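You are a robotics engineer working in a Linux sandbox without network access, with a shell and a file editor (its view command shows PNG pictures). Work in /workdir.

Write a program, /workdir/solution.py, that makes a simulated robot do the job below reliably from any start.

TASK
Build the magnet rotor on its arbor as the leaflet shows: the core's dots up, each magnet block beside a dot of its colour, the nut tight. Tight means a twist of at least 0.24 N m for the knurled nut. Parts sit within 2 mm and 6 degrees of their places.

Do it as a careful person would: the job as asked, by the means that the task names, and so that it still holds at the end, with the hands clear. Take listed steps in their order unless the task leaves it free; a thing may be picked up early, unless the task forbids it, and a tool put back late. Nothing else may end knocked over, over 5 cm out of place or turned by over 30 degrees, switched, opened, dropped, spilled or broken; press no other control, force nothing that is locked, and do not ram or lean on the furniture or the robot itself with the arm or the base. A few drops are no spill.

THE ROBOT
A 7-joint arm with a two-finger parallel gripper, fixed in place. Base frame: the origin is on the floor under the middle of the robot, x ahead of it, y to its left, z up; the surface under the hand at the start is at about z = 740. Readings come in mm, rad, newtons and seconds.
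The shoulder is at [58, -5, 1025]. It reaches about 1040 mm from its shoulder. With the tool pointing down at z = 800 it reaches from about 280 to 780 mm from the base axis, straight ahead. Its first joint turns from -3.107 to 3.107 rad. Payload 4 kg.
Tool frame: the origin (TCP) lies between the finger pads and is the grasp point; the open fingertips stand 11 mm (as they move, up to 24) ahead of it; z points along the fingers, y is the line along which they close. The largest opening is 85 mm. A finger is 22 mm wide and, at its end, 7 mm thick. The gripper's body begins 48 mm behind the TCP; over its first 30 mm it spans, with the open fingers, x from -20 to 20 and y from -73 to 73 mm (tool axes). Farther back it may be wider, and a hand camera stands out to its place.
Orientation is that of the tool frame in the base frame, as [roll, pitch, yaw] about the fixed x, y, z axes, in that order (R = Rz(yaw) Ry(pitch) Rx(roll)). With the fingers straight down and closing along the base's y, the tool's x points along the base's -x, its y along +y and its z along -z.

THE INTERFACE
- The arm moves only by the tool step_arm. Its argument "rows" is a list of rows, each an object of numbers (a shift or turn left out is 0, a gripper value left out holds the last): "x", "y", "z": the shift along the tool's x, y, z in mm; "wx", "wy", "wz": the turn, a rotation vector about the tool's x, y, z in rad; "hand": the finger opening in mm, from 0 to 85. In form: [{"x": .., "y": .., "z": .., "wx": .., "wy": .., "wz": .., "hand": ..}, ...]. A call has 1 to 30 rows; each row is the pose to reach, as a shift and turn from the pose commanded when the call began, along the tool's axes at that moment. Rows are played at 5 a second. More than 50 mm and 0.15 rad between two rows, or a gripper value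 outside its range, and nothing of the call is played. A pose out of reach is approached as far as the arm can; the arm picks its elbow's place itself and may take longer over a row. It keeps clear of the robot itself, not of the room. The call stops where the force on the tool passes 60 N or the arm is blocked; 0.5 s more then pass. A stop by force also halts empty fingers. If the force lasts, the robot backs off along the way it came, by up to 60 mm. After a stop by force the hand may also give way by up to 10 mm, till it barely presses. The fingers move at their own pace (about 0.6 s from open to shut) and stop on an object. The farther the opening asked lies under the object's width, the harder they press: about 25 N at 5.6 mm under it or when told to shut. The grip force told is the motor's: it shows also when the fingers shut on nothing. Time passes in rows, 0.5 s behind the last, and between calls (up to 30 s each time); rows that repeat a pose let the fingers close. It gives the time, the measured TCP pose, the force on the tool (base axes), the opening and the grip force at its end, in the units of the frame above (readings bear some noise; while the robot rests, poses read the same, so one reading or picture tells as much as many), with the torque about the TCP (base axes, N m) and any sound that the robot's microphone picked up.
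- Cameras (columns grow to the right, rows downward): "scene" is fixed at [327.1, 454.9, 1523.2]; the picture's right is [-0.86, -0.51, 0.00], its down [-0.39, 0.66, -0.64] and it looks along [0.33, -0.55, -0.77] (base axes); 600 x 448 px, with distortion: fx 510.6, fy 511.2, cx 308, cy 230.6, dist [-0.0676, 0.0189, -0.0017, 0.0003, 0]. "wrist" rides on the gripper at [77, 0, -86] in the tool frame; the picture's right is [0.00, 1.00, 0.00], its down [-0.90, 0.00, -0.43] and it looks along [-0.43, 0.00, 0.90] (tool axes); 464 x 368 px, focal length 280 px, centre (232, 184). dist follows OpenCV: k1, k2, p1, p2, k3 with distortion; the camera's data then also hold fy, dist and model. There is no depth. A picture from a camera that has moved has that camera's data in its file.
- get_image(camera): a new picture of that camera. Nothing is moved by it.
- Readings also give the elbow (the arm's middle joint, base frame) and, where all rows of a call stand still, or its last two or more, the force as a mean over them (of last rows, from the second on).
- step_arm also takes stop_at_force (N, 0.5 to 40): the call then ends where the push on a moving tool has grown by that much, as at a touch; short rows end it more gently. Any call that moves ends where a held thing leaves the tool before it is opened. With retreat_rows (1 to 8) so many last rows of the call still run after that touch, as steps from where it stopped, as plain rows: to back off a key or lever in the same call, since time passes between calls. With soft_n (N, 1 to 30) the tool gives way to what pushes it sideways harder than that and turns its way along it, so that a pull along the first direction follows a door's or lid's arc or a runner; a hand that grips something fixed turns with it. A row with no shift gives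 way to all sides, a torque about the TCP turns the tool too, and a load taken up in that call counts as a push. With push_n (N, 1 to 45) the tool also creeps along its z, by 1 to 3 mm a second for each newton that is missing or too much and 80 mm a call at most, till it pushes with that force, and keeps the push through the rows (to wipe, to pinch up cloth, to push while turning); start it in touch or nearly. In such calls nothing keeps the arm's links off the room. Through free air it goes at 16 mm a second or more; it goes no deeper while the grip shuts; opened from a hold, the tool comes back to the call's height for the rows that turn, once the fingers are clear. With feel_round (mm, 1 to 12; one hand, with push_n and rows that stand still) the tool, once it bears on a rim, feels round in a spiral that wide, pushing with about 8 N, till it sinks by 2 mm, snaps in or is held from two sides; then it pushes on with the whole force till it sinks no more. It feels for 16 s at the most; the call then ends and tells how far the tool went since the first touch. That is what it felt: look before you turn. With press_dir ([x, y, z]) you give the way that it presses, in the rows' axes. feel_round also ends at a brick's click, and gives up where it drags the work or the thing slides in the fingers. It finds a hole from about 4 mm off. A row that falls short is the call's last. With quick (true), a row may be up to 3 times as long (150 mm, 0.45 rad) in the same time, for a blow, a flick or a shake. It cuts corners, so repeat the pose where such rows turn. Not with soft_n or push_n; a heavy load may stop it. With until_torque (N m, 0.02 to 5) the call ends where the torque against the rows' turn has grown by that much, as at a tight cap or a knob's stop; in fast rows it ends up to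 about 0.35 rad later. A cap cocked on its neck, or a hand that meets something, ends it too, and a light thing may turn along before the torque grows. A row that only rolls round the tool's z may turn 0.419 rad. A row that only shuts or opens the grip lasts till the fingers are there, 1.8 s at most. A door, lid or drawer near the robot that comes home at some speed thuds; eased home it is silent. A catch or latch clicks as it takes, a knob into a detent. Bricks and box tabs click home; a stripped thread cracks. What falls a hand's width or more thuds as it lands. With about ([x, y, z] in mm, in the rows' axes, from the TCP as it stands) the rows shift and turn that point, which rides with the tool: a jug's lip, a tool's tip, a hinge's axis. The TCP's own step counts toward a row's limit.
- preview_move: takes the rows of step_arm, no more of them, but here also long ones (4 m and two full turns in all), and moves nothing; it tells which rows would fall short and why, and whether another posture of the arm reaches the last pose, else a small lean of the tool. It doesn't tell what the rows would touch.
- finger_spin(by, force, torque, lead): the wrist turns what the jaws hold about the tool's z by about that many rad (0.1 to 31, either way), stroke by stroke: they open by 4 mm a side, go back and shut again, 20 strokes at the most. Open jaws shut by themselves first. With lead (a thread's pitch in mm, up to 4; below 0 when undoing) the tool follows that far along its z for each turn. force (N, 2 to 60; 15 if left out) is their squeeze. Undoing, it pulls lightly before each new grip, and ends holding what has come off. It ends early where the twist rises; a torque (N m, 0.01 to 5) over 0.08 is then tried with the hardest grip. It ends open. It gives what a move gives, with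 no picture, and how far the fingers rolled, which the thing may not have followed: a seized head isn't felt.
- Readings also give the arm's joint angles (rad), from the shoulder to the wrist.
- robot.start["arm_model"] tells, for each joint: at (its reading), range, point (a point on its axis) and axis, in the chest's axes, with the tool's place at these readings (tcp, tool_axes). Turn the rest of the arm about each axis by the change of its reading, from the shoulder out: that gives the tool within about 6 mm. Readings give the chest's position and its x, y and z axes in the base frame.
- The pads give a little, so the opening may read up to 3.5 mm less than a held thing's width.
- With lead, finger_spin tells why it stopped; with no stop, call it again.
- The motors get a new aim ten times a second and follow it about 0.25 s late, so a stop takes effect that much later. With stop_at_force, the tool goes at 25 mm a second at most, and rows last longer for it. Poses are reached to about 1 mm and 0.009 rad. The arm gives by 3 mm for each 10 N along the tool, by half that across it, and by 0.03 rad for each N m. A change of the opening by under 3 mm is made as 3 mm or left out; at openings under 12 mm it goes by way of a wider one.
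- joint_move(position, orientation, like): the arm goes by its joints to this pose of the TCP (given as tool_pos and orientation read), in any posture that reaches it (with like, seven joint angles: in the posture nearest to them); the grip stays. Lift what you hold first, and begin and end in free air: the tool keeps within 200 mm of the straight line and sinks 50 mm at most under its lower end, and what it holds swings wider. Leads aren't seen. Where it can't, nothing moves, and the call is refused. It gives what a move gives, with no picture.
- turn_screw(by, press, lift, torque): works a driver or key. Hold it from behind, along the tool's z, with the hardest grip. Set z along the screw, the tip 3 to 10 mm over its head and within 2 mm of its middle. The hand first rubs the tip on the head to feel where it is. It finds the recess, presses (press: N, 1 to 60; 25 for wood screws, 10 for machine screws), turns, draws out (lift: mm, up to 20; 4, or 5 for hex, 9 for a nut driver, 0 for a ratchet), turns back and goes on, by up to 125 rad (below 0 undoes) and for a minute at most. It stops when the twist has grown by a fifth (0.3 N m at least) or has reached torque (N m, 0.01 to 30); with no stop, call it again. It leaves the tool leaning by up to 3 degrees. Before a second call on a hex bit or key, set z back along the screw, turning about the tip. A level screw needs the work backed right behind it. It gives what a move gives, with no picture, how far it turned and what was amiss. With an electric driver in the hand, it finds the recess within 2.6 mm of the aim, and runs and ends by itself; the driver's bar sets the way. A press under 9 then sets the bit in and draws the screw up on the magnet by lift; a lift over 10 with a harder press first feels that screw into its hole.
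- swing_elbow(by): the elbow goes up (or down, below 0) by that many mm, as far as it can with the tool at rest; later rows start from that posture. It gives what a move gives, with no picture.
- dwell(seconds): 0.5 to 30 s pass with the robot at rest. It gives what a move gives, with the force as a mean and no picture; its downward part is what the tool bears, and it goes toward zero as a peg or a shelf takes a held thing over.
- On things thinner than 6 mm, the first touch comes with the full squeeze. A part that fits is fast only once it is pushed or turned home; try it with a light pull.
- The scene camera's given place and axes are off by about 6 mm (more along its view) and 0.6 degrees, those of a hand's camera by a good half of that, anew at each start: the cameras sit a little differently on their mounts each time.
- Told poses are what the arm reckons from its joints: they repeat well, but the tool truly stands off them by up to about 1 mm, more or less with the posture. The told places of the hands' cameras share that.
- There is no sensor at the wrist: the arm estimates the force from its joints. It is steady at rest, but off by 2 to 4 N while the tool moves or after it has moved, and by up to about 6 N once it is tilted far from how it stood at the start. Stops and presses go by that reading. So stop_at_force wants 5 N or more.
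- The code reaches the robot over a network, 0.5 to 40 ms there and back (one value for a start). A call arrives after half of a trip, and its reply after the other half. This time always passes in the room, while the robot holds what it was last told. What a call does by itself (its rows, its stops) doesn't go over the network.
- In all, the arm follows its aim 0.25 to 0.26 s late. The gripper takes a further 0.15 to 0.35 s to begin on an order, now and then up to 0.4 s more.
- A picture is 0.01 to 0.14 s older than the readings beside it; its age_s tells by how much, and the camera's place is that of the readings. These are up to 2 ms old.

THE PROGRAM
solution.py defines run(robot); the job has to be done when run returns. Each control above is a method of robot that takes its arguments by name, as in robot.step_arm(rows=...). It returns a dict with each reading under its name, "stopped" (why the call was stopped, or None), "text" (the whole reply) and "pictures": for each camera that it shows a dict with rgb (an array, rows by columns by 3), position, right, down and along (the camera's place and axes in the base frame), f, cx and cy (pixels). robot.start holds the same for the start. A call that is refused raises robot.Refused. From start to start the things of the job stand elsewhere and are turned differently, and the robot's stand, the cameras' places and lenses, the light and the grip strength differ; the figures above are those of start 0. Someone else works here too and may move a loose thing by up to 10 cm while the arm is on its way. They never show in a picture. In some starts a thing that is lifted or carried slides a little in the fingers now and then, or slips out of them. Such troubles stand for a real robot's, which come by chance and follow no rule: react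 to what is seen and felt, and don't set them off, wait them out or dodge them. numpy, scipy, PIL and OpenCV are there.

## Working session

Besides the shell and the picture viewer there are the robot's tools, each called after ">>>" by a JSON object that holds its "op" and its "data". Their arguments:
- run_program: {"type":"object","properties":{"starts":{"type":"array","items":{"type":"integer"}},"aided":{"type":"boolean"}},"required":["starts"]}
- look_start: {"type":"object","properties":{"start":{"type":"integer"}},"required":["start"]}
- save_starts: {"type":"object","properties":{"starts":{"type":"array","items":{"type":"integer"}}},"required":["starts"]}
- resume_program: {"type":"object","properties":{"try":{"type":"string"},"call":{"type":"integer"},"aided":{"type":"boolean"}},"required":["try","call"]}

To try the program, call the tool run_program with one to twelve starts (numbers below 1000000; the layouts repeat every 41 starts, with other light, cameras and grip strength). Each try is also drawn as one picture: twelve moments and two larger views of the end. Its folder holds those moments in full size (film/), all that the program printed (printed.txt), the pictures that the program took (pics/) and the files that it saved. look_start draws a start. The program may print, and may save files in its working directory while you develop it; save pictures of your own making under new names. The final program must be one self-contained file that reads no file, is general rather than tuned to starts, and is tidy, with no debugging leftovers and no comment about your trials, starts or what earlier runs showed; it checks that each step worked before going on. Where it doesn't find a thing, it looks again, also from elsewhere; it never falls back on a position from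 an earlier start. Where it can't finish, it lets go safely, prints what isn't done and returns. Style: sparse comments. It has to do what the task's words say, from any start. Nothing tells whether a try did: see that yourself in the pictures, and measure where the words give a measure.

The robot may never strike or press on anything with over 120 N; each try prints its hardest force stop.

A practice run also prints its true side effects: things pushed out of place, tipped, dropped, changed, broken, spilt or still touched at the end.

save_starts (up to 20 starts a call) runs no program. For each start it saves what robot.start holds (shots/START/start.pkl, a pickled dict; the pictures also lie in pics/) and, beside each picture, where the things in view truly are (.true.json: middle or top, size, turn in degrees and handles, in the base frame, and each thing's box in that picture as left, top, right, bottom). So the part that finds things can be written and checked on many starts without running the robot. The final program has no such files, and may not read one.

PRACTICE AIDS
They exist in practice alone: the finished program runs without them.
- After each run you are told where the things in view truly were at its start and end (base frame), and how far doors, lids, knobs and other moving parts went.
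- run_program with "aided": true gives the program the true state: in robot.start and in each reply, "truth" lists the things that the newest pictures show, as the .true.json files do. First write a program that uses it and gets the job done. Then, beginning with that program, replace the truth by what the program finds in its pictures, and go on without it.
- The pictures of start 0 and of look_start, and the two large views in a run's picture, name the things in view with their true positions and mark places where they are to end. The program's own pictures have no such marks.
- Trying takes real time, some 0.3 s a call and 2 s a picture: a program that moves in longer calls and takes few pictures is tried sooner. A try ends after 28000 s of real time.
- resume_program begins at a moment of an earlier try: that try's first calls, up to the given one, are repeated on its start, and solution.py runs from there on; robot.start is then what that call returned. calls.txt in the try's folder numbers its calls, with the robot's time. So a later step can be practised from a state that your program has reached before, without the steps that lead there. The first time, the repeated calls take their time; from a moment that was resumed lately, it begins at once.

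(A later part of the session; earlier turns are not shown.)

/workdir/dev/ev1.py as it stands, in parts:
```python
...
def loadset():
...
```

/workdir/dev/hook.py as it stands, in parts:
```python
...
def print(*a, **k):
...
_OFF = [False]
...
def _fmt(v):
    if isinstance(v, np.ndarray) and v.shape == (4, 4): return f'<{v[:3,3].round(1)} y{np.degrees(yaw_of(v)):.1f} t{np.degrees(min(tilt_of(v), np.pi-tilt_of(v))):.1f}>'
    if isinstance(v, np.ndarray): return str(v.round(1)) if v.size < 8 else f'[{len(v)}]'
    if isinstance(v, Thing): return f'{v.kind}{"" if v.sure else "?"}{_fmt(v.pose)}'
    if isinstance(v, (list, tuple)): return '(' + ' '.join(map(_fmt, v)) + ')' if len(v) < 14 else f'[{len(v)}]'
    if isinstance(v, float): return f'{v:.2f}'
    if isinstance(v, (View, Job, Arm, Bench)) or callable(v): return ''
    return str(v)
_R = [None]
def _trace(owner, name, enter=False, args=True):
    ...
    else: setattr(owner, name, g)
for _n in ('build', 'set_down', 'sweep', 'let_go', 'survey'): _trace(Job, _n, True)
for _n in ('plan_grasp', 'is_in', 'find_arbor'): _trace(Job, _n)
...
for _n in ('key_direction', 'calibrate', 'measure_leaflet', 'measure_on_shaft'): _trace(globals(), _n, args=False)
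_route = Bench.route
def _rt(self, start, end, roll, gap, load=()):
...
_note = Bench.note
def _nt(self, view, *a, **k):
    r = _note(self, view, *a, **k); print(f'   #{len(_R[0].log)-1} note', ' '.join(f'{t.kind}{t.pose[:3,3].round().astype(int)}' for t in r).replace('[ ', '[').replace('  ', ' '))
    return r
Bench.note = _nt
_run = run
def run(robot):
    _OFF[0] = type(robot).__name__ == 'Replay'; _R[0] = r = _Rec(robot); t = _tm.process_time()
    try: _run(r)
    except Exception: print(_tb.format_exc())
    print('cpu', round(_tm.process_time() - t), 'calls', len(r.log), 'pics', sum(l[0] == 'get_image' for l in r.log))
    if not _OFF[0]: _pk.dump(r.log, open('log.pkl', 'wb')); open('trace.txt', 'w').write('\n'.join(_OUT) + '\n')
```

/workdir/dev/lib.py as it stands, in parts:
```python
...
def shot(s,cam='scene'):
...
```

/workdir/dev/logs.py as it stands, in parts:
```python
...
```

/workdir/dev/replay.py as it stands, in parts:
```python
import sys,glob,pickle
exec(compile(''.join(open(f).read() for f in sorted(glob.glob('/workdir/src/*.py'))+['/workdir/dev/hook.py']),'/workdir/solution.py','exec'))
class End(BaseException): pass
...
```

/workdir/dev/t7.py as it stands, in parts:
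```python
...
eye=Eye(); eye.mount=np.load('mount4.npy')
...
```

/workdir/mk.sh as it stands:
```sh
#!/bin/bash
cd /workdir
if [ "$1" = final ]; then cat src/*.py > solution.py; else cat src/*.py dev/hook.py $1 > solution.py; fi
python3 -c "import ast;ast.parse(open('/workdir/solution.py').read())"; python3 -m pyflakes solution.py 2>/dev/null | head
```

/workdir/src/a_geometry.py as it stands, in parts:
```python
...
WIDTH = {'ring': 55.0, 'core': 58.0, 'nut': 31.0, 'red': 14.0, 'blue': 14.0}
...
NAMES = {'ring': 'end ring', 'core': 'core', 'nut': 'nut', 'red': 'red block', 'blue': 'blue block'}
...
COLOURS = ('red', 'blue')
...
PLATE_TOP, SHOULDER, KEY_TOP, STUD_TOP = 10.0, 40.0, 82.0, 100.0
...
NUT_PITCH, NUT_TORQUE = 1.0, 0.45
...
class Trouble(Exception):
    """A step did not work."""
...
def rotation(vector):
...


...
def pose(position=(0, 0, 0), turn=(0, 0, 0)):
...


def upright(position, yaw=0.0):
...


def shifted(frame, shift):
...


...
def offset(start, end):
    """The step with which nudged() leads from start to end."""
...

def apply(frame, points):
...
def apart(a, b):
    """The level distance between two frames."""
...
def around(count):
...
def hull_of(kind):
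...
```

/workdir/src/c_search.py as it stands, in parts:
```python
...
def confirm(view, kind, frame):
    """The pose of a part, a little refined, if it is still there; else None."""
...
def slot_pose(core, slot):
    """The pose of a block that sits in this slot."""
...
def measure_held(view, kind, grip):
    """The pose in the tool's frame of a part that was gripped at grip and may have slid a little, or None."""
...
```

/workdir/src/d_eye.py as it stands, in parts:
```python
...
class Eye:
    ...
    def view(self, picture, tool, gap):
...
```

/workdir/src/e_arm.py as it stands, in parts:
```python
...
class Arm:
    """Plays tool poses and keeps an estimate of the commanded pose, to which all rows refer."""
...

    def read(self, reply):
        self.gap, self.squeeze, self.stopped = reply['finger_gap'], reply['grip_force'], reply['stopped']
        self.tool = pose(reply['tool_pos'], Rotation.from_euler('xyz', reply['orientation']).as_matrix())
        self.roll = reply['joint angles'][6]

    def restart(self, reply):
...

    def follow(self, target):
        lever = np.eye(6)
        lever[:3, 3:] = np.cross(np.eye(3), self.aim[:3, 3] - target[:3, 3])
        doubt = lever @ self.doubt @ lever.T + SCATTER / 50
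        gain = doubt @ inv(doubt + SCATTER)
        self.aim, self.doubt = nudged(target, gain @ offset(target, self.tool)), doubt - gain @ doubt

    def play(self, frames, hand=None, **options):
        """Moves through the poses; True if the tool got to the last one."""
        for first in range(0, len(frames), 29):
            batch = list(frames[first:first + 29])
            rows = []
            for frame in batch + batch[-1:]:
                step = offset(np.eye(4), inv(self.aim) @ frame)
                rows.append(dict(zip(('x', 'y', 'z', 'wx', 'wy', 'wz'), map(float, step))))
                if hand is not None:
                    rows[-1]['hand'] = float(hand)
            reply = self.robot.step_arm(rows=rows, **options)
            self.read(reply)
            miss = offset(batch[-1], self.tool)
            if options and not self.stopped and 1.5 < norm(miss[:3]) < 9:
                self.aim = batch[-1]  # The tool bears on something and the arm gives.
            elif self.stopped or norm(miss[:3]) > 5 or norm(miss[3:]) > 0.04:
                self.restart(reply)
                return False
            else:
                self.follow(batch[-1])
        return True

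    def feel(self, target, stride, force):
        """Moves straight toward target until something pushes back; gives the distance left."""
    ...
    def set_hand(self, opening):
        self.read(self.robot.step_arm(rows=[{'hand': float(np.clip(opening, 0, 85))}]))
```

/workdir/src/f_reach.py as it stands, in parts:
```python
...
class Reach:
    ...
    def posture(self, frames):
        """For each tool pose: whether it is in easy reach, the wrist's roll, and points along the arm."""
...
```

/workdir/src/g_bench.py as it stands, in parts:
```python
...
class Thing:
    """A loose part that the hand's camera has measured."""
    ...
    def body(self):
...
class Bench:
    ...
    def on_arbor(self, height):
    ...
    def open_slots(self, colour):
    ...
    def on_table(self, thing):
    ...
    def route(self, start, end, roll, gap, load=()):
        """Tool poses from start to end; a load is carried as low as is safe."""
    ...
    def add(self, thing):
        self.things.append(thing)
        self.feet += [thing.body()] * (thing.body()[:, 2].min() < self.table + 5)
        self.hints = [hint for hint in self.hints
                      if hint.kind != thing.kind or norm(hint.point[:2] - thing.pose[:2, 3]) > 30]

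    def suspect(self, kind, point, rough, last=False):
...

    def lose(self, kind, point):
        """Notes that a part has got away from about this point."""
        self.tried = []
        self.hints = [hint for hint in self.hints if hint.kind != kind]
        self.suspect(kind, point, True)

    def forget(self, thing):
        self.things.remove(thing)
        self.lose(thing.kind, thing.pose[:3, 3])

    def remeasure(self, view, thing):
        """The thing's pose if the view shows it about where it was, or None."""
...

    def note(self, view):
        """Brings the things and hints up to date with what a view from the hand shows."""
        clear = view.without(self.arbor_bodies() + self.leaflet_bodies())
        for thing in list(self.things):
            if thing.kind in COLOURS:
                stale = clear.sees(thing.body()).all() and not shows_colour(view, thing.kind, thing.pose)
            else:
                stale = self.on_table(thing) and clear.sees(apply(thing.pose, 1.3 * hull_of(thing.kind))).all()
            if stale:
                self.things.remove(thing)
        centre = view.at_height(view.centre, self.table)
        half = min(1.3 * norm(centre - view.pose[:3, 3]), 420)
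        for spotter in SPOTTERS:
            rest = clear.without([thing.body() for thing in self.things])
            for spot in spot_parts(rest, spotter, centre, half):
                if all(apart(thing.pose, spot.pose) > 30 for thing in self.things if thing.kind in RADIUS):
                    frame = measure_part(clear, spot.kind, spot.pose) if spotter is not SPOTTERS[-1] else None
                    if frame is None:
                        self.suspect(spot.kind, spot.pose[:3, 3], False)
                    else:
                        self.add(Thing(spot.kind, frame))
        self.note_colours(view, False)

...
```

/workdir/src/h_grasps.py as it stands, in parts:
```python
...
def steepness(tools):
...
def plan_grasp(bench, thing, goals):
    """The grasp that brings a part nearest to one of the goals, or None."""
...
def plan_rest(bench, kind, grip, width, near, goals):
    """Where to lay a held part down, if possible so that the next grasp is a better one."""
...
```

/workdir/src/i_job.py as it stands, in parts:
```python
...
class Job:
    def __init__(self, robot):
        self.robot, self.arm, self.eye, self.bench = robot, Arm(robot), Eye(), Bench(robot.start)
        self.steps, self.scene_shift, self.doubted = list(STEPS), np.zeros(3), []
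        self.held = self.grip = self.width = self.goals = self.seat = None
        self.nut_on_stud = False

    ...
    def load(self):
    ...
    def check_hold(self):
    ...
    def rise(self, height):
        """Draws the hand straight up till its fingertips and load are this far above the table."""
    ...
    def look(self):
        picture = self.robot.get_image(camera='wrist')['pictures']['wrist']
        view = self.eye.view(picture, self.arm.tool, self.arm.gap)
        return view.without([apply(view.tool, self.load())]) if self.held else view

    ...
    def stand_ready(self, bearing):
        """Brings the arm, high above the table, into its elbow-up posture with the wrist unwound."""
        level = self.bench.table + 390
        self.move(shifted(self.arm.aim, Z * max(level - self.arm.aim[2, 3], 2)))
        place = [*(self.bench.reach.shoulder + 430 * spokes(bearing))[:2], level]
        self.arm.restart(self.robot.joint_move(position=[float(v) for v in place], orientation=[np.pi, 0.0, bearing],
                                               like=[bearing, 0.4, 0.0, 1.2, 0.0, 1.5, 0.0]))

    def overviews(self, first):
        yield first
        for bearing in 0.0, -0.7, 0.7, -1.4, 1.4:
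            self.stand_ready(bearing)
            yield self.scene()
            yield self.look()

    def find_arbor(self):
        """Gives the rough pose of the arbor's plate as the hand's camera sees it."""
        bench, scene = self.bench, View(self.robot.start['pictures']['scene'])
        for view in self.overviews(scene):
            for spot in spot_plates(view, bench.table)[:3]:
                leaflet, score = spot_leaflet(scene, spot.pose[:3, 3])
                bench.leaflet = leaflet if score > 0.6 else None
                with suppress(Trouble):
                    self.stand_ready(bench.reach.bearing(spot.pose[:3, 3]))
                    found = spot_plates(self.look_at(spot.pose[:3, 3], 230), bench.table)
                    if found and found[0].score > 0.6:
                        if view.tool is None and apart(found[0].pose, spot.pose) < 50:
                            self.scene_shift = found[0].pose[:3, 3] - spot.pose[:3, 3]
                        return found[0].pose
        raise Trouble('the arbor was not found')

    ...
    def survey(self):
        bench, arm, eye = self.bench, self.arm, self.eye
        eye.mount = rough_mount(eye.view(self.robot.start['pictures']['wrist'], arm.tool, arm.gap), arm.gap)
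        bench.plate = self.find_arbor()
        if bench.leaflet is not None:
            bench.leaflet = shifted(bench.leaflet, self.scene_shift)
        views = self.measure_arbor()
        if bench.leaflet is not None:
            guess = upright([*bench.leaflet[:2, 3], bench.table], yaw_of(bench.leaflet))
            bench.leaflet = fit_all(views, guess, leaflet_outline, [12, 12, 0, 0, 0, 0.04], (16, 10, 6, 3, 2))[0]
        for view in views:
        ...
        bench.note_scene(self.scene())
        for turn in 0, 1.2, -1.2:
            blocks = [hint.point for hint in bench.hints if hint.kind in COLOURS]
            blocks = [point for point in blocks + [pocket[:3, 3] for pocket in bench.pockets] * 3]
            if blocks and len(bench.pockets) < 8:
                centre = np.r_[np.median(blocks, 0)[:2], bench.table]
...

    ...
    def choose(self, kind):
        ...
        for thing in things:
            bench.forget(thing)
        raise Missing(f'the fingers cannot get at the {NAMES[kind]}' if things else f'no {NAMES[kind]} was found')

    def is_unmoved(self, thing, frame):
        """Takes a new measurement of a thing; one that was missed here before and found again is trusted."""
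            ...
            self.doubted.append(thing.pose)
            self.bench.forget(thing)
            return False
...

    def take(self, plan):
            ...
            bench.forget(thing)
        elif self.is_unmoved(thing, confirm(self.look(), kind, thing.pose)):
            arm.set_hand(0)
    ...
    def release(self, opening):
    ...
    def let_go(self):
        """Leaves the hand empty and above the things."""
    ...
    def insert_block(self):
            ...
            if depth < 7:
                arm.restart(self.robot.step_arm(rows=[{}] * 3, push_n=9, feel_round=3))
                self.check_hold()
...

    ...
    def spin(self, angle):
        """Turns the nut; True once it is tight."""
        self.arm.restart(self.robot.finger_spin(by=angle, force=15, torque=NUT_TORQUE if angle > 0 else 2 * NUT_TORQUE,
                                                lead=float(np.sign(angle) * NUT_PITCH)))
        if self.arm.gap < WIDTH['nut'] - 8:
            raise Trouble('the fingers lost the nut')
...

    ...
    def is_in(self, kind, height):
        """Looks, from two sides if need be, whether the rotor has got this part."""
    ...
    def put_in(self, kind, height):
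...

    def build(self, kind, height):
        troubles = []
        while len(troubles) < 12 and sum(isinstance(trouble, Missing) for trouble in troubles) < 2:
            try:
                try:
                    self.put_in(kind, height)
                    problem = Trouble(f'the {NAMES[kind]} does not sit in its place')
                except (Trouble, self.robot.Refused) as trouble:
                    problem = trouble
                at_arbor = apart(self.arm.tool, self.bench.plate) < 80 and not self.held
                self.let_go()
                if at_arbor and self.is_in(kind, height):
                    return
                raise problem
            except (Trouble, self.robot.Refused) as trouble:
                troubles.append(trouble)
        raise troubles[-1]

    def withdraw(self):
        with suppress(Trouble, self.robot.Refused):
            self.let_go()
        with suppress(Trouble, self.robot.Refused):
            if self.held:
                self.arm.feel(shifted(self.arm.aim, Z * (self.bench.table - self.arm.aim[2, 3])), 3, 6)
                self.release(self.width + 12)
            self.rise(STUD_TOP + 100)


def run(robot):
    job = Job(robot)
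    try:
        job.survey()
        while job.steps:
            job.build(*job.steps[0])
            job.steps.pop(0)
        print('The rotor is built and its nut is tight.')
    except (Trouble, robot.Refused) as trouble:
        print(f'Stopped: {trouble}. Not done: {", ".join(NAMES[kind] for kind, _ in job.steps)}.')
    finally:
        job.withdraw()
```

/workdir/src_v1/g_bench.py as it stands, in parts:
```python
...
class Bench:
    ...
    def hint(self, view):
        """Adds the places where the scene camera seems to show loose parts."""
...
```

```bash
cd /workdir
cat > dev/ed.py <<'E'
import glob
def sub(f,a,b,n=1):
    f=glob.glob(f'/workdir/src/{f}_*.py')[0] if len(f)==1 else f
    s=open(f).read(); assert s.count(a)>=1,(f,a); assert n==0 or s.count(a)==n,(f,a,s.count(a)); open(f,'w').write(s.replace(a,b))
def between(f,a,b,new):
    f=glob.glob(f'/workdir/src/{f}_*.py')[0] if len(f)==1 else f
    s=open(f).read(); i=s.index(a); j=s.index(b,i+1) if b else len(s); open(f,'w').write(s[:i]+new+s[j:])
E
cd dev; python3 - <<'E'
from ed import *
sub('e','''    def read(self, reply):''','''    def call(self, control, **arguments):
        try:
            return getattr(self.robot, control)(**arguments)
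        except self.robot.Refused as refusal:
            raise Trouble(f'the robot refused: {refusal}') from refusal

    def read(self, reply):''')
sub('e',"self.robot.step_arm(rows=rows, **options)","self.call('step_arm', rows=rows, **options)")
sub('e',"self.robot.step_arm(rows=[{'hand'","self.call('step_arm', rows=[{'hand'")
sub('e','''    def follow(self, target):''','''    def work(self, control, **arguments):
        """Runs a control that moves the tool on its own."""
        self.restart(self.call(control, **arguments))

    def follow(self, target):''')
sub('i',"self.robot, self.arm, self.eye, self.bench = robot, Arm(robot), Eye(), Bench(robot.start)","self.start, self.arm, self.eye, self.bench = robot.start, Arm(robot), Eye(), Bench(robot.start)")
sub('i',"self.robot.start[","self.start[",0)
sub('i',"self.robot.get_image(camera=","self.arm.call('get_image', camera=",0)
between('i',"        self.arm.restart(self.robot.joint_move","    def overviews","""        self.arm.work('joint_move', position=[float(v) for v in place], orientation=[np.pi, 0.0, bearing],
                      like=[bearing, 0.4, 0.0, 1.2, 0.0, 1.5, 0.0])

""")
sub('i',"arm.restart(self.robot.step_arm(rows=[{}] * 3, push_n=9, feel_round=3))","arm.work('step_arm', rows=[{}] * 3, push_n=9, feel_round=3)")
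between('i',"        self.arm.restart(self.robot.finger_spin","        if self.arm.gap < WIDTH","""        self.arm.work('finger_spin', by=angle, force=15, torque=NUT_TORQUE * (1 if angle > 0 else 2),
                      lead=float(np.sign(angle) * NUT_PITCH))
""")
between('i',"    def build(self","",'''    def build(self, kind, height):
        troubles, to_check = [], False
        while len(troubles) < 16 and sum(isinstance(trouble, Missing) for trouble in troubles) < 2:
            try:
                self.let_go()
                if to_check:
                    if self.is_in(kind, height):
                        return
                    to_check = False
                    raise Trouble(f'the {NAMES[kind]} does not sit in its place')
                try:
                    self.put_in(kind, height)
                finally:
                    # A part that got away over the arbor may have dropped into its place.
                    to_check = apart(self.arm.tool, self.bench.plate) < 80 and not self.held
            except Trouble as trouble:
                troubles.append(trouble)
        raise troubles[-1]

    def withdraw(self):
        with suppress(Trouble):
            self.let_go()
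        with suppress(Trouble):
            if self.held:
                self.arm.feel(shifted(self.arm.aim, Z * (self.bench.table - self.arm.aim[2, 3])), 3, 6)
                self.release(self.width + 12)
            self.rise(STUD_TOP + 100)


def run(robot):
    job = Job(robot)
    try:
        job.survey()
        while job.steps:
            job.build(*job.steps[0])
            job.steps.pop(0)
        print('The rotor is built and its nut is tight.')
    except Trouble as trouble:
        print(f'Stopped: {trouble}. Not done: {", ".join(NAMES[kind] for kind, _ in job.steps)}.')
    finally:
        job.withdraw()
''')
sub('i','''        for turn in 0, 1.2, -1.2:
            blocks = [hint.point for hint in bench.hints if hint.kind in COLOURS]
            blocks = [point for point in blocks + [pocket[:3, 3] for pocket in bench.pockets] * 3]
''','''        blocks = [hint.point for hint in bench.hints if hint.kind in COLOURS]
        for turn in 0, 1.2, -1.2:
''')
sub('g','''        self.things.append(thing)
''','''        self.things = [other for other in self.things if norm((other.pose - thing.pose)[:3, 3]) > 4] + [thing]
''')
between('/workdir/dev/hook.py',"    if isinstance(v, Thing)","    if isinstance(v, (list, tuple))",'''    if isinstance(v, Thing): return f'{v.kind}{_fmt(v.pose)}'
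    if isinstance(v, Plan): return f'stage{v.stage} {_fmt(v.thing)} grasp{_fmt(v.grasp)} w{v.width} {"" if v.way[2] == 1 else v.way}'
''')
between('/workdir/dev/hook.py',"for _n in ('build'","_route = ",'''for _n in ('build', 'lay_down', 'survey', 'inspect', 'press_block'): _trace(Job, _n, True)
for _n in ('choose', 'is_in', 'find_arbor', 'spin', 'take'): _trace(Job, _n, args=_n != 'take')
for _n in ('measure_grip',): _trace(Job, _n, args=False)
for _n in ('remeasure', 'locate'): _trace(Bench, _n, args=False)
_trace(Bench, 'lose', True)
_trace(Arm, 'feel', args=False)
for _n in ('key_direction', 'calibrate', 'measure_on_shaft', 'confirm', 'plan_rest', 'block_level', 'measure_held'): _trace(globals(), _n, args=False)
_th = Bench.take_hint
def _take_hint(self, kind):
    h = _th(self, kind)
    if h: print('   hint', h.kind, h.point.round(), 'rough' if h.rough else 'fine')
    return h
Bench.take_hint = _take_hint
_DROP = {}
_travel = Job.travel
def _tv(self, target, hand=None):
    if self.held and _DROP.get(self.held, 0) and _DROP['rng'].random() < _DROP[self.held] and _DROP['left'] > 0:
        fr = self.bench.route(self.arm.aim, target, self.arm.roll, self.arm.gap, self.load())
        if len(fr) > 5:
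            k = int(_DROP['rng'].integers(1, len(fr))); _DROP['left'] -= 1
            self.arm.play(fr[:k]); self.check_hold()
            print('DROP', self.held, f'#{len(_R[0].log)}', _fmt(self.arm.tool @ self.grip))
            self.arm.play(fr[k:k + 2], min(85, self.arm.gap + 25)); self.arm.set_hand(0); self.check_hold()
    return _travel(self, target, hand)
Job.travel = _tv
''')
between('/workdir/dev/hook.py',"def _nt(","Bench.note = ",'''def _nt(self, view):
    old = list(self.things); _note(self, view)
    f = lambda ts: ' '.join(f'{t.kind}{t.pose[:3,3].round().astype(int)}' for t in ts).replace('[ ', '[').replace('  ', ' ')
    print(f'   #{len(_R[0].log)-1} note +', f([t for t in self.things if t not in old]), '-', f([t for t in old if t not in self.things]), 'hints', ' '.join(h.kind[:2] for h in self.hints), 'pockets', len(self.pockets))
''')
sub('/workdir/dev/hook.py',"    try: _run(r)","    _DROP['rng'] = np.random.default_rng(int(abs(robot.start['tool_pos'][0] * 977 + robot.start['tool_pos'][1] * 131)) + _DROP.get('seed', 0)); _DROP.setdefault('left', 0)\n    try: _run(r)")
sub('/workdir/dev/hook.py',"    if not _OFF[0]: _pk.dump(r.log,","    if not _OFF[0]: _pk.dump(_J and (_J[0].eye.mount, _J[0].bench.plate), open('meta.pkl', 'wb')); _pk.dump(r.log,")
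sub('/workdir/dev/hook.py',"_run = run\n","_J = []\n_init = Job.__init__\ndef _in(self, r): _init(self, r); _J.append(self)\nJob.__init__ = _in\n_run = run\n")
E
cd ..; ./mk.sh; cd dev; python3 replay.py 14:3 17 2>&1 | cut -c1-250
```

```text
== #0 0s survey 
   #4 12s find_arbor  -> <[640.9  49.8 741.2] y-0.2 t0.0>
   #12 22s calibrate  -> (<[ 77.9   0.  -83.2] y89.8 t25.6> <[640.1  50.4 740.1] y0.0 t0.1> (0.97 0.97 0.99 0.93))
   #12 22s key_direction  -> 3.14
Traceback (most recent call last):
  File "/workdir/solution.py", line 2040, in run
    try: _run(r)
         ~~~~^^^
  File "/workdir/solution.py", line 1933, in run
    job.survey()
    ~~~~~~~~~~^^
  File "/workdir/solution.py", line 1987, in g
    try: r = f(*a, **k)
             ~^^^^^^^^^
  File "/workdir/solution.py", line 1574, in survey
    bench.note(view)
    ~~~~~~~~~~^^^^^^
  File "/workdir/solution.py", line 2028, in _nt
    old = list(self.things); _note(self, view)
                             ~~~~~^^^^^^^^^^^^
  File "/workdir/solution.py", line 1251, in note
    self.add(Thing(spot.kind, frame))
    ~~~~~~~~^^^^^^^^^^^^^^^^^^^^^^^^^
  File "/workdir/solution.py", line 1191, in add
    self.feet += [thing.body()] * (thing.body()[:, 2].min() < self.table + 5)
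                 ~~~~~~~~~~~~~~~^~~~~~~~~~~~~~~~~~~~~~~~~~~~~~~~~~~~~~~~~~~~~
TypeError: can't multiply sequence by non-int of type 'numpy.bool'

cpu 2 calls 13 pics 5
```

```bash
cd /workdir/dev; cat > ev2.py <<'E'
from ev1 import *
S=loadset(); R={}
for s in S:
    v,k=s['v'],s['kind']
    if s['what']=='near':
        f=confirm(v,k,s['guess']); neg=[confirm(v,k,shifted(s['guess'],d)) is not None for d in (v.tool[:3,0]*22,v.tool[:3,0]*-40,v.tool[:3,1]*30)]
        R.setdefault(('near',k),[]).append((None if f is None else v.tool[:3,:3].T@offset(s['guess'],f)[:3],any(neg),s['run'],s['i']))
    else:
        f=measure_held(v,k,s['guess'])
        R.setdefault(('held',k),[]).append((None if f is None else offset(s['guess'],f)[:3],0,s['run'],s['i']))
for k,r in R.items():
    d=np.array([a[0] for a in r if a[0] is not None])
    print(k,len(r),'none',[a[2:] for a in r if a[0] is None],'neg',sum(a[1] for a in r),'mean',d.mean(0),'sd',d.std(0),'max',np.abs(d).max(0))
E
python3 ev2.py; cat mkset.py
```

```text
('near', 'ring') 47 none [('014:7', 20), ('014:9', 173)] neg 0 mean [ 0.11 -0.   -0.1 ] sd [0.19 0.17 0.24] max [0.51 0.49 0.73]
('held', 'ring') 27 none [] neg 0 mean [-0.26 -0.02  0.26] sd [0.36 0.05 0.57] max [1.01 0.12 1.08]
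('near', 'core') 15 none [] neg 0 mean [ 0.06  0.03 -0.19] sd [0.18 0.17 0.32] max [0.4  0.38 1.16]
('held', 'core') 13 none [] neg 0 mean [ 0.02 -0.01  0.16] sd [0.22 0.02 0.82] max [0.69 0.05 2.58]
('near', 'red') 60 none [] neg 1 mean [-0.41 -0.02  0.22] sd [0.33 0.22 0.09] max [1.75 0.75 0.4 ]
('held', 'red') 50 none [] neg 0 mean [ 0.07 -0.03  0.1 ] sd [0.55 0.12 0.51] max [2.55 0.33 3.67]
('near', 'blue') 40 none [] neg 0 mean [-0.43 -0.04  0.22] sd [0.27 0.17 0.07] max [0.91 0.35 0.33]
('held', 'blue') 40 none [] neg 0 mean [ 0.15 -0.05  0.02] sd [0.28 0.11 0.02] max [1.04 0.3  0.1 ]
('near', 'nut') 17 none [] neg 0 mean [ 0.12 -0.02  0.03] sd [0.21 0.16 0.18] max [0.62 0.33 0.32]
('held', 'nut') 8 none [] neg 0 mean [-0.81 -0.04  1.08] sd [0.27 0.03 0.27] max [1.19 0.07 1.51]
from meta import *
import re
KIND={'rotor core':'core','end ring':'ring','knurled nut':'nut','magnet block':'block'}
S=[]
for d in sorted(glob.glob('/workdir/runs/01[34]_*')):
    run=d.split('/')[-1].replace('_start',':'); V,log=views_of(run); m,plate=meta(run)
    kind=None; prev=None
    for line in open(d+'/printed.txt'):
        g=re.match(r'== #\d+ \d+s build (\w+)',line)
        if g: kind=g.group(1)
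        g=re.match(r'(?:!!|  ) #(\d+) \d+s (measure|measure_grip)  (?:-> |TROUBLE)(.*)',line)
        if not g: continue
        i=int(g.group(1)); v=V[i]; v.rgb=v.rgb.clip(0,255).astype(np.uint8)
        mm=re.match(r'<\[(.*?)\] y(\S+) t(\S+)>',g.group(3)); res=upright([float(x) for x in mm.group(1).split()],np.radians(float(mm.group(2)))) if mm else None
        if g.group(2)=='measure':
            near=log[i-1][1].get('stop_at_force') is not None
            if near: S.append(dict(run=run,i=i,kind=kind,what='near',v=v,guess=prev,ok=res is not None,plate=plate))
            if res is not None: prev=res; tool=v.tool
        else:
            grip=inv(tool)@prev; grip[1,3]=0
            S.append(dict(run=run,i=i,kind=kind,what='held',v=v,guess=grip,ok=res is not None,plate=plate))
pickle.dump([dict(s,v=s['v'].__dict__) for s in S],open('set1.pkl','wb')); print(len(S))
```

```bash
cd /workdir/dev; python3 - <<'E'
from ed import *
sub('g',"        self.feet += [thing.body()] * (thing.body()[:, 2].min() < self.table + 5)\n","        if self.on_table(thing):\n            self.feet.append(thing.body())\n")
sub('i',"        elif self.is_unmoved(thing, confirm(self.look(), kind, thing.pose)):","        elif self.is_unmoved(thing, bench.confirm(self.look(), thing)):")
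sub('g','''    def note(self, view):''','''    def confirm(self, view, thing):
        """Like remeasure, for a view in which the fingers hide much of the thing."""
        frame = self.remeasure(view, thing) if thing.kind in COLOURS else None
        return confirm(view, thing.kind, thing.pose) if frame is None else frame

    def note(self, view):''')
E
cd ..; ./mk.sh; cd dev; python3 replay.py 14:3 17 2>&1 | cut -c1-250;  python3 replay.py 14:11 17 2>&1 | cut -c1-250
```

```text
== #0 0s survey 
   #4 12s find_arbor  -> <[640.9  49.8 741.2] y-0.2 t0.0>
   #12 22s calibrate  -> (<[ 77.9   0.  -83.2] y89.8 t25.6> <[640.1  50.4 740.1] y0.0 t0.1> (0.97 0.97 0.99 0.93))
   #12 22s key_direction  -> 3.14
   #12 note + core[765  6 755] ring[538 -61 744] -  hints re re re re bl bl pockets 0
   #12 note +  -  hints re re re re bl bl pockets 0
   #12 note + ring[537 -62 744] ring[685 -216 744] - ring[538 -61 744] hints re re re re bl bl pockets 0
   #12 note + core[765  6 755] ring[537 -61 744] - core[765  6 755] ring[537 -62 744] hints re re re re bl bl nu co pockets 0
END 17 step_arm
== #0 0s survey 
   #4 13s find_arbor  -> <[660.5 250.2 740.6] y-0.1 t0.0>
   #12 23s calibrate  -> (<[ 77.   -3.  -88.2] y89.9 t25.6> <[659.6 250.4 740.2] y0.0 t0.0> (0.90 0.95 0.99 0.90))
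   #12 23s key_direction  -> 0.00
   #12 note + core[548 431 755] ring[716 428 744] nut[431 527 746] -  hints re bl bl pockets 0
   #12 note + ring[717 429 743] - ring[716 428 744] hints re bl bl pockets 0
   #12 note + ring[802 213 745] -  hints re bl bl re re bl bl pockets 0
   #12 note + ring[802 213 744] - ring[802 213 745] hints re bl bl re re bl bl re pockets 0
END 17 step_arm
```

```bash
cd /workdir/dev; python3 - <<'E'
from ed import *
sub('g',"self.suspect(spot.kind, spot.pose[:3, 3], False)","self.suspect(spot.kind, spot.pose[:3, 3], norm((spot.pose - view.pose)[:3, 3]) > 330)")
sub('g',"def lose(self, kind, point):","def lose(self, kind, point, rough=True):")
sub('g',"        self.suspect(kind, point, True)\n","        self.suspect(kind, point, rough)\n")
sub('g',"""    def forget(self, thing):
        self.things.remove(thing)
        self.lose(thing.kind, thing.pose[:3, 3])""","""    def forget(self, thing, rough):
        self.things.remove(thing)
        self.lose(thing.kind, thing.pose[:3, 3], rough)""")
sub('i',"self.bench.forget(thing)","self.bench.forget(thing, True)")
sub('i',"            bench.forget(thing)","            bench.forget(thing, False)",3)
E
cat > t_plan.py <<'E'
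from lib import *
from meta import meta
import time
d=shot(3)[2]; b=Bench(d); b.plate=upright([640,50,740],np.pi); b.leaflet=upright([865,32,740],np.radians(174))
b.pockets=[upright([x,y,759],0) for x in (605,655) for y in (183,228,273,318)]
for p in b.pockets[1:]: b.add(Thing('red',p))
b.add(Thing('ring',upright([685,-216,744]))); b.add(Thing('nut',upright([560,-200,746])))
def sim(th,goals):
    out=[]
    for _ in range(5):
        t=time.time(); p=plan_grasp(b,th,goals)
        if not p: return out+['NONE']
        out.append(f's{p.stage} w{p.width:.0f} p{np.degrees(steepness(p.grasp)):.0f} {time.time()-t:.1f}s')
        if p.stage==0: return out
        grip=inv(p.grasp)@th.pose; t=time.time()
        f=plan_rest(b,th.kind,grip,p.width,th.pose[:3,3],goals); tool=f@inv(grip)
        load=apply(grip,hull_of(th.kind)); s=shifted(p.grasp,Z*16)
        fr=np.array(b.route(s,shifted(tool,Z*14),b.reach.posture(s[None])[1][0],p.width,load)); fine,roll,_=b.reach.posture(fr)
        out.append(f'-> {f[:2,3].round()} p{np.degrees(steepness(tool)):.0f} n{len(fr)} top{fr[:,2,3].max():.0f} bad{(~fine).sum()} roll{np.abs(roll).max():.1f} {time.time()-t:.1f}s')
        th=Thing(th.kind,f)
    return out
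rng=np.random.default_rng(0)
for yaw in around(6)/2:
    print('core inv' if yaw==0 else 'core side',sim(Thing('core',pose([520,-60,755 if yaw==0 else 769],rotation(Z*yaw*2)@rotation(Y*(np.pi if yaw==0 else np.pi/2)))),b.on_arbor(63)[None]))
b.built=78; b.core=b.on_arbor(63)
goals=np.array([slot_pose(b.core,s)@upright((0,0,0),t) for s in b.open_slots('red') for t in around(2)])
for pos in ([530,0,742.5],[630,128,742.5],[640,85,752.5],[605,50,752.5],[630,205,756.5],[640,68,820.5],[760,100,742.5]):
  for yaw in (0,0.8,1.57):
    print(pos,yaw,sim(Thing('red',pose(pos,rotation(Z*yaw)@rotation(Y*np.pi/2))),goals))
E
python3 t_plan.py
```

```text
core inv ['s2 w58 p40 0.3s', '-> [700. -90.] p50 n21 top799 bad0 roll2.2 0.7s', 's1 w58 p34 0.1s', '-> [700. -90.] p56 n14 top804 bad0 roll2.3 0.3s', 's0 w58 p0 0.2s']
core side ['s1 w58 p44 0.1s', '-> [ 620. -110.] p56 n21 top807 bad0 roll2.4 0.3s', 's0 w58 p0 0.2s']
core side ['s1 w58 p53 0.1s', '-> [ 600. -110.] p44 n23 top803 bad0 roll2.4 0.3s', 's0 w58 p0 0.2s']
core side ['s2 w58 p6 0.5s', '-> [560. -90.] p6 n5 top798 bad0 roll0.5 1.2s', 's1 w58 p49 0.1s', '-> [ 700. -110.] p50 n35 top800 bad0 roll2.2 0.4s', 's0 w58 p0 0.2s']
core side ['s1 w58 p40 0.1s', '-> [ 620. -110.] p50 n33 top801 bad0 roll2.4 0.4s', 's0 w58 p0 0.2s']
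core side ['s1 w58 p40 0.1s', '-> [ 620. -110.] p50 n25 top801 bad0 roll2.4 0.3s', 's0 w58 p0 0.2s']
[530, 0, 742.5] 0 ['s2 w14 p6 0.2s', '-> [560. -90.] p6 n5 top786 bad0 roll0.2 0.2s', 's1 w14 p34 0.1s', '-> [ 620. -110.] p56 n23 top797 bad0 roll2.3 0.1s', 's0 w14 p0 0.0s']
[530, 0, 742.5] 0.8 ['s2 w30 p0 0.2s', '-> [560. -90.] p0 n8 top784 bad0 roll0.8 0.2s', 's1 w14 p34 0.1s', '-> [ 620. -110.] p56 n29 top793 bad0 roll2.3 0.2s', 's0 w14 p0 0.0s']
[530, 0, 742.5] 1.57 ['s1 w14 p40 0.1s', '-> [620. -90.] p50 n27 top792 bad0 roll2.4 0.2s', 's0 w14 p0 0.0s']
[630, 128, 742.5] 0 ['s2 w30 p6 0.1s', '-> [620. -90.] p6 n18 top827 bad0 roll1.2 0.8s', 's1 w14 p34 0.1s', '-> [620. -90.] p56 n29 top793 bad0 roll2.4 0.2s', 's0 w14 p0 0.0s']
[630, 128, 742.5] 0.8 ['s2 w14 p6 0.1s', '-> [620. -90.] p6 n18 top828 bad0 roll0.8 1.5s', 's1 w14 p34 0.1s', '-> [620. -90.] p56 n37 top794 bad0 roll2.4 0.2s', 's0 w14 p0 0.0s']
[630, 128, 742.5] 1.57 ['s1 w14 p46 0.1s', '-> [620. -90.] p44 n17 top803 bad0 roll2.3 0.7s', 's0 w14 p0 0.0s']
[640, 85, 752.5] 0 ['s2 w30 p6 0.1s', '-> [640. -90.] p6 n19 top881 bad0 roll1.3 0.8s', 's1 w14 p34 0.1s', '-> [640. -90.] p56 n29 top793 bad0 roll2.3 0.2s', 's0 w14 p0 0.0s']
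[640, 85, 752.5] 0.8 ['s2 w14 p6 0.1s', '-> [640. -90.] p6 n14 top864 bad0 roll0.8 1.4s', 's1 w14 p34 0.1s', '-> [640. -90.] p56 n37 top794 bad0 roll2.3 0.2s', 's0 w14 p0 0.0s']
[640, 85, 752.5] 1.57 ['s1 w14 p34 0.1s', '-> [640. -90.] p56 n20 top884 bad0 roll2.3 0.8s', 's0 w14 p0 0.0s']
[605, 50, 752.5] 0 ['s2 w14 p6 0.1s', '-> [600. -90.] p6 n12 top853 bad0 roll0.7 0.7s', 's1 w14 p34 0.1s', '-> [620. -90.] p56 n25 top794 bad0 roll2.4 0.2s', 's0 w14 p0 0.0s']
[605, 50, 752.5] 0.8 ['s2 w14 p6 0.1s', '-> [600. -90.] p6 n19 top858 bad0 roll0.8 0.7s', 's1 w14 p34 0.1s', '-> [620. -90.] p56 n25 top794 bad0 roll2.4 0.2s', 's0 w14 p0 0.0s']
[605, 50, 752.5] 1.57 ['s2 w30 p6 0.1s', '-> [600. -90.] p6 n12 top857 bad0 roll0.2 0.2s', 's1 w14 p34 0.1s', '-> [620. -90.] p56 n29 top793 bad0 roll2.4 0.2s', 's0 w14 p0 0.0s']
[630, 205, 756.5] 0 ['s2 w14 p0 0.1s', '-> [740. 210.] p0 n7 top816 bad0 roll0.7 0.6s', 's1 w14 p40 0.1s', '-> [740. 210.] p50 n21 top804 bad0 roll1.9 0.1s', 's0 w14 p0 0.0s']
[630, 205, 756.5] 0.8 ['s2 w14 p0 0.2s', '-> [740. 210.] p0 n12 top815 bad0 roll0.7 0.6s', 's1 w14 p40 0.1s', '-> [740. 210.] p50 n21 top804 bad0 roll1.9 0.1s', 's0 w14 p0 0.0s']
[630, 205, 756.5] 1.57 ['s2 w30 p0 0.2s', '-> [740. 210.] p0 n8 top815 bad0 roll0.3 0.3s', 's1 w14 p57 0.1s', '-> [740. 210.] p33 n29 top801 bad0 roll2.1 0.2s', 's0 w14 p0 0.0s']
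[640, 68, 820.5] 0 ['s2 w30 p0 0.2s', '-> [640. -90.] p0 n16 top881 bad0 roll1.4 0.2s', 's1 w14 p34 0.1s', '-> [640. -90.] p56 n29 top793 bad0 roll2.3 0.2s', 's0 w14 p0 0.0s']
[640, 68, 820.5] 0.8 ['s2 w30 p0 0.1s', '-> [640. -90.] p0 n10 top880 bad0 roll0.9 0.2s', 's1 w14 p34 0.1s', '-> [640. -90.] p56 n29 top793 bad0 roll2.3 0.2s', 's0 w14 p0 0.0s']
[640, 68, 820.5] 1.57 ['s1 w14 p57 0.1s', '-> [640. -90.] p33 n20 top882 bad0 roll2.1 0.2s', 's0 w14 p0 0.0s']
[760, 100, 742.5] 0 ['s2 w14 p0 0.1s', '-> [760.  90.] p0 n5 top785 bad0 roll0.5 0.4s', 's1 w14 p34 0.1s', '-> [760. -90.] p56 n24 top818 bad0 roll2.8 0.1s', 's0 w14 p0 0.0s']
[760, 100, 742.5] 0.8 ['s2 w14 p0 0.1s', '-> [760.  90.] p0 n11 top785 bad0 roll0.7 0.4s', 's1 w14 p34 0.1s', '-> [760. -90.] p56 n24 top818 bad0 roll2.8 0.1s', 's0 w14 p0 0.0s']
[760, 100, 742.5] 1.57 ['s1 w14 p40 0.1s', '-> [760. -90.] p50 n26 top792 bad0 roll2.0 0.1s', 's0 w14 p0 0.0s']
```

```bash
cd /workdir; ./mk.sh
```

```text
(no output)
```

>>> {"op": "run_program", "data": {"starts": [25,2,6,8,5,10,11,12], "aided": true}}

```text
start 25: the program ran to its end; ended at 481 s after 202 calls; force stops 0; side effects: none; picture: runs/015_start25/film.png
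truly, at the start (base frame, mm): rotor core middle [204.0, -693.0, 755.0], turned -146.0 degrees; end ring middle [-54.0, -451.0, 744.0], turned 26.0 degrees; end ring middle [-7.0, -589.0, 744.0], turned -121.0 degrees; magnet block middle [417.0, -555.0, 759.0], turned -90.0 degrees; magnet block middle [417.0, -605.0, 759.0], turned -90.0 degrees; magnet block middle [372.0, -555.0, 759.0], turned -90.0 degrees; magnet block middle [372.0, -605.0, 759.0], turned -90.0 degrees; magnet block middle [327.0, -555.0, 759.0], turned -90.0 degrees; magnet block middle [327.0, -605.0, 759.0], turned -90.0 degrees; magnet block middle [282.0, -555.0, 759.0], turned -90.0 degrees; magnet block middle [282.0, -605.0, 759.0], turned -90.0 degrees; knurled nut middle [-21.0, -702.0, 746.0], turned -45.0 degrees
truly, at the end (base frame, mm): rotor core middle [150.0, -590.0, 803.0], turned 91.0 degrees; end ring middle [150.0, -590.0, 822.0], turned 92.0 degrees; end ring middle [150.0, -590.0, 784.0], turned 91.0 degrees; knurled nut middle [150.0, -590.0, 832.0], turned -60.0 degrees; leaflet middle [128.0, -891.0, 873.0], turned 174.0 degrees
The rotor is built and its nut is tight.
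cpu 10 calls 203 pics 55

start 2: the program ran to its end; ended at 559 s after 260 calls; force stops 0; side effects: none; picture: runs/015_start2/film.png
truly, at the start (base frame, mm): rotor core middle [652.0, -31.0, 755.0], turned -88.0 degrees; end ring middle [824.0, 258.0, 744.0], turned 73.0 degrees; end ring middle [797.0, 84.0, 744.0], turned -33.0 degrees; magnet block middle [655.0, 367.0, 759.0], turned 0.0 degrees; magnet block middle [705.0, 367.0, 759.0], turned 0.0 degrees; magnet block middle [655.0, 322.0, 759.0], turned 0.0 degrees; magnet block middle [705.0, 322.0, 759.0], turned 0.0 degrees; magnet block middle [655.0, 277.0, 759.0], turned 0.0 degrees; magnet block middle [705.0, 277.0, 759.0], turned 0.0 degrees; magnet block middle [655.0, 232.0, 759.0], turned 0.0 degrees; magnet block middle [705.0, 232.0, 759.0], turned 0.0 degrees; knurled nut middle [790.0, -10.0, 746.0], turned 48.0 degrees
truly, at the end (base frame, mm): rotor core middle [690.0, 100.0, 803.0], turned -180.0 degrees; end ring middle [690.0, 100.0, 822.0], turned -179.0 degrees; end ring middle [690.0, 100.0, 784.0], turned -179.0 degrees; knurled nut middle [690.0, 100.0, 832.0], turned 32.0 degrees; leaflet middle [1026.0, 135.0, 873.0], turned -91.0 degrees
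The rotor is built and its nut is tight.
cpu 13 calls 261 pics 70

start 6: the program ran to its end; ended at 528 s after 337 calls; force stops 0; side effects: none; picture: runs/015_start6/film.png
truly, at the start (base frame, mm): rotor core middle [665.0, -139.0, 755.0], turned -110.0 degrees; end ring middle [440.0, 97.0, 744.0], turned -146.0 degrees; end ring middle [521.0, -175.0, 744.0], turned -15.0 degrees; magnet block middle [605.0, 268.0, 759.0], turned 0.0 degrees; magnet block middle [655.0, 268.0, 759.0], turned 0.0 degrees; magnet block middle [605.0, 223.0, 759.0], turned 0.0 degrees; magnet block middle [655.0, 223.0, 759.0], turned 0.0 degrees; magnet block middle [605.0, 178.0, 759.0], turned 0.0 degrees; magnet block middle [655.0, 178.0, 759.0], turned 0.0 degrees; magnet block middle [605.0, 133.0, 759.0], turned 0.0 degrees; magnet block middle [655.0, 133.0, 759.0], turned 0.0 degrees; knurled nut middle [738.0, -290.0, 746.0], turned -139.0 degrees
truly, at the end (base frame, mm): rotor core middle [640.0, 0.0, 803.0], turned -179.0 degrees; end ring middle [640.0, 0.0, 822.0], turned -177.0 degrees; end ring middle [640.0, 0.0, 784.0], turned -178.0 degrees; knurled nut middle [665.0, -142.0, 746.0], turned -113.0 degrees; leaflet middle [956.0, -78.0, 873.0], turned -94.0 degrees
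Stopped: the nut did not meet the table. Not done: nut.
cpu 35 calls 338 pics 89

start 8: the program ran to its end; ended at 949 s after 265 calls; force stops 0; side effects: none; picture: runs/015_start8/film.png
truly, at the start (base frame, mm): rotor core middle [721.0, -141.0, 755.0], turned -24.0 degrees; end ring middle [498.0, -256.0, 744.0], turned 75.0 degrees; end ring middle [452.0, -4.0, 744.0], turned -138.0 degrees; magnet block middle [605.0, 317.0, 759.0], turned 0.0 degrees; magnet block middle [655.0, 317.0, 759.0], turned 0.0 degrees; magnet block middle [605.0, 272.0, 759.0], turned 0.0 degrees; magnet block middle [655.0, 272.0, 759.0], turned 0.0 degrees; magnet block middle [605.0, 227.0, 759.0], turned 0.0 degrees; magnet block middle [655.0, 227.0, 759.0], turned 0.0 degrees; magnet block middle [605.0, 182.0, 759.0], turned 0.0 degrees; magnet block middle [655.0, 182.0, 759.0], turned 0.0 degrees; knurled nut middle [720.0, -267.0, 746.0], turned 110.0 degrees
truly, at the end (base frame, mm): rotor core middle [640.0, 50.0, 803.0], turned -179.0 degrees; end ring middle [640.0, 50.0, 822.0], turned -179.0 degrees; end ring middle [640.0, 50.0, 784.0], turned -179.0 degrees; knurled nut middle [640.0, 50.0, 832.0], turned 126.0 degrees; leaflet middle [892.0, 181.0, 873.0], turned -87.0 degrees
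The rotor is built and its nut is tight.
cpu 17 calls 266 pics 72

start 5: the program ran to its end; ended at 553 s after 264 calls; force stops 0; side effects: none; picture: runs/015_start5/film.png
truly, at the start (base frame, mm): rotor core middle [704.0, -156.0, 755.0], turned 134.0 degrees; end ring middle [753.0, 83.0, 744.0], turned -106.0 degrees; end ring middle [586.0, -75.0, 744.0], turned -56.0 degrees; magnet block middle [605.0, 317.0, 759.0], turned 0.0 degrees; magnet block middle [655.0, 317.0, 759.0], turned 0.0 degrees; magnet block middle [605.0, 272.0, 759.0], turned 0.0 degrees; magnet block middle [655.0, 272.0, 759.0], turned 0.0 degrees; magnet block middle [605.0, 227.0, 759.0], turned 0.0 degrees; magnet block middle [655.0, 227.0, 759.0], turned 0.0 degrees; magnet block middle [605.0, 182.0, 759.0], turned 0.0 degrees; magnet block middle [655.0, 182.0, 759.0], turned 0.0 degrees; knurled nut middle [527.0, -166.0, 746.0], turned 162.0 degrees
truly, at the end (base frame, mm): rotor core middle [640.0, 50.0, 803.0], turned -179.0 degrees; end ring middle [640.0, 50.0, 784.0], turned -179.0 degrees; end ring middle [640.0, 50.0, 822.0], turned -179.0 degrees; knurled nut middle [640.0, 50.0, 832.0], turned -179.0 degrees; leaflet middle [947.0, 31.0, 873.0], turned -80.0 degrees
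The rotor is built and its nut is tight.
cpu 22 calls 265 pics 73

start 10: the program ran to its end; ended at 536 s after 222 calls; force stops 0; side effects: none; picture: runs/015_start10/film.png
truly, at the start (base frame, mm): rotor core middle [618.0, -18.0, 755.0], turned 150.0 degrees; end ring middle [724.0, -23.0, 744.0], turned 120.0 degrees; end ring middle [507.0, -181.0, 744.0], turned -84.0 degrees; magnet block middle [605.0, 367.0, 759.0], turned 0.0 degrees; magnet block middle [655.0, 367.0, 759.0], turned 0.0 degrees; magnet block middle [605.0, 322.0, 759.0], turned 0.0 degrees; magnet block middle [655.0, 322.0, 759.0], turned 0.0 degrees; magnet block middle [605.0, 277.0, 759.0], turned 0.0 degrees; magnet block middle [655.0, 277.0, 759.0], turned 0.0 degrees; magnet block middle [605.0, 232.0, 759.0], turned 0.0 degrees; magnet block middle [655.0, 232.0, 759.0], turned 0.0 degrees; knurled nut middle [824.0, -149.0, 746.0], turned -79.0 degrees
truly, at the end (base frame, mm): rotor core middle [640.0, 100.0, 803.0], turned -180.0 degrees; end ring middle [640.0, 100.0, 784.0], turned 180.0 degrees; end ring middle [640.0, 100.0, 822.0], turned -179.0 degrees; knurled nut middle [640.0, 100.0, 832.0], turned 116.0 degrees; leaflet middle [938.0, 166.0, 873.0], turned -93.0 degrees
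The rotor is built and its nut is tight.
cpu 10 calls 223 pics 59

start 11: the program ran to its end; ended at 604 s after 268 calls; force stops 0; side effects: none; picture: runs/015_start11/film.png
truly, at the start (base frame, mm): rotor core middle [549.0, 430.0, 755.0], turned 28.0 degrees; end ring middle [803.0, 213.0, 744.0], turned -6.0 degrees; end ring middle [717.0, 429.0, 744.0], turned -28.0 degrees; magnet block middle [695.0, -17.0, 759.0], turned -180.0 degrees; magnet block middle [645.0, -17.0, 759.0], turned -180.0 degrees; magnet block middle [695.0, 28.0, 759.0], turned -180.0 degrees; magnet block middle [645.0, 28.0, 759.0], turned -180.0 degrees; magnet block middle [695.0, 73.0, 759.0], turned -180.0 degrees; magnet block middle [645.0, 73.0, 759.0], turned -180.0 degrees; magnet block middle [695.0, 118.0, 759.0], turned -180.0 degrees; magnet block middle [645.0, 118.0, 759.0], turned -180.0 degrees; knurled nut middle [432.0, 527.0, 746.0], turned 16.0 degrees; leaflet middle [465.0, 150.0, 873.0], turned 90.0 degrees
truly, at the end (base frame, mm): rotor core middle [660.0, 250.0, 803.0], turned -2.0 degrees; end ring middle [660.0, 250.0, 784.0], turned -1.0 degrees; end ring middle [660.0, 250.0, 822.0], turned 0.0 degrees; knurled nut middle [660.0, 250.0, 832.0], turned -19.0 degrees; leaflet middle [465.0, 150.0, 873.0], turned 90.0 degrees
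The rotor is built and its nut is tight.
cpu 19 calls 269 pics 71

start 12: the program ran to its end; ended at 536 s after 237 calls; force stops 0; side effects: none; picture: runs/015_start12/film.png
truly, at the start (base frame, mm): rotor core middle [727.0, -214.0, 755.0], turned -100.0 degrees; end ring middle [773.0, -400.0, 744.0], turned -139.0 degrees; end ring middle [782.0, -54.0, 744.0], turned 149.0 degrees; magnet block middle [655.0, 217.0, 759.0], turned 0.0 degrees; magnet block middle [705.0, 217.0, 759.0], turned 0.0 degrees; magnet block middle [655.0, 172.0, 759.0], turned 0.0 degrees; magnet block middle [705.0, 172.0, 759.0], turned 0.0 degrees; magnet block middle [655.0, 127.0, 759.0], turned 0.0 degrees; magnet block middle [705.0, 127.0, 759.0], turned 0.0 degrees; magnet block middle [655.0, 82.0, 759.0], turned 0.0 degrees; magnet block middle [705.0, 82.0, 759.0], turned 0.0 degrees; knurled nut middle [755.0, -136.0, 746.0], turned 58.0 degrees
truly, at the end (base frame, mm): rotor core middle [690.0, -50.0, 803.0], turned 180.0 degrees; end ring middle [690.0, -50.0, 822.0], turned 180.0 degrees; end ring middle [690.0, -50.0, 784.0], turned -179.0 degrees; knurled nut middle [690.0, -50.0, 832.0], turned -73.0 degrees; leaflet middle [953.0, -84.0, 873.0], turned -91.0 degrees
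The rotor is built and its nut is tight.
cpu 12 calls 238 pics 63
```

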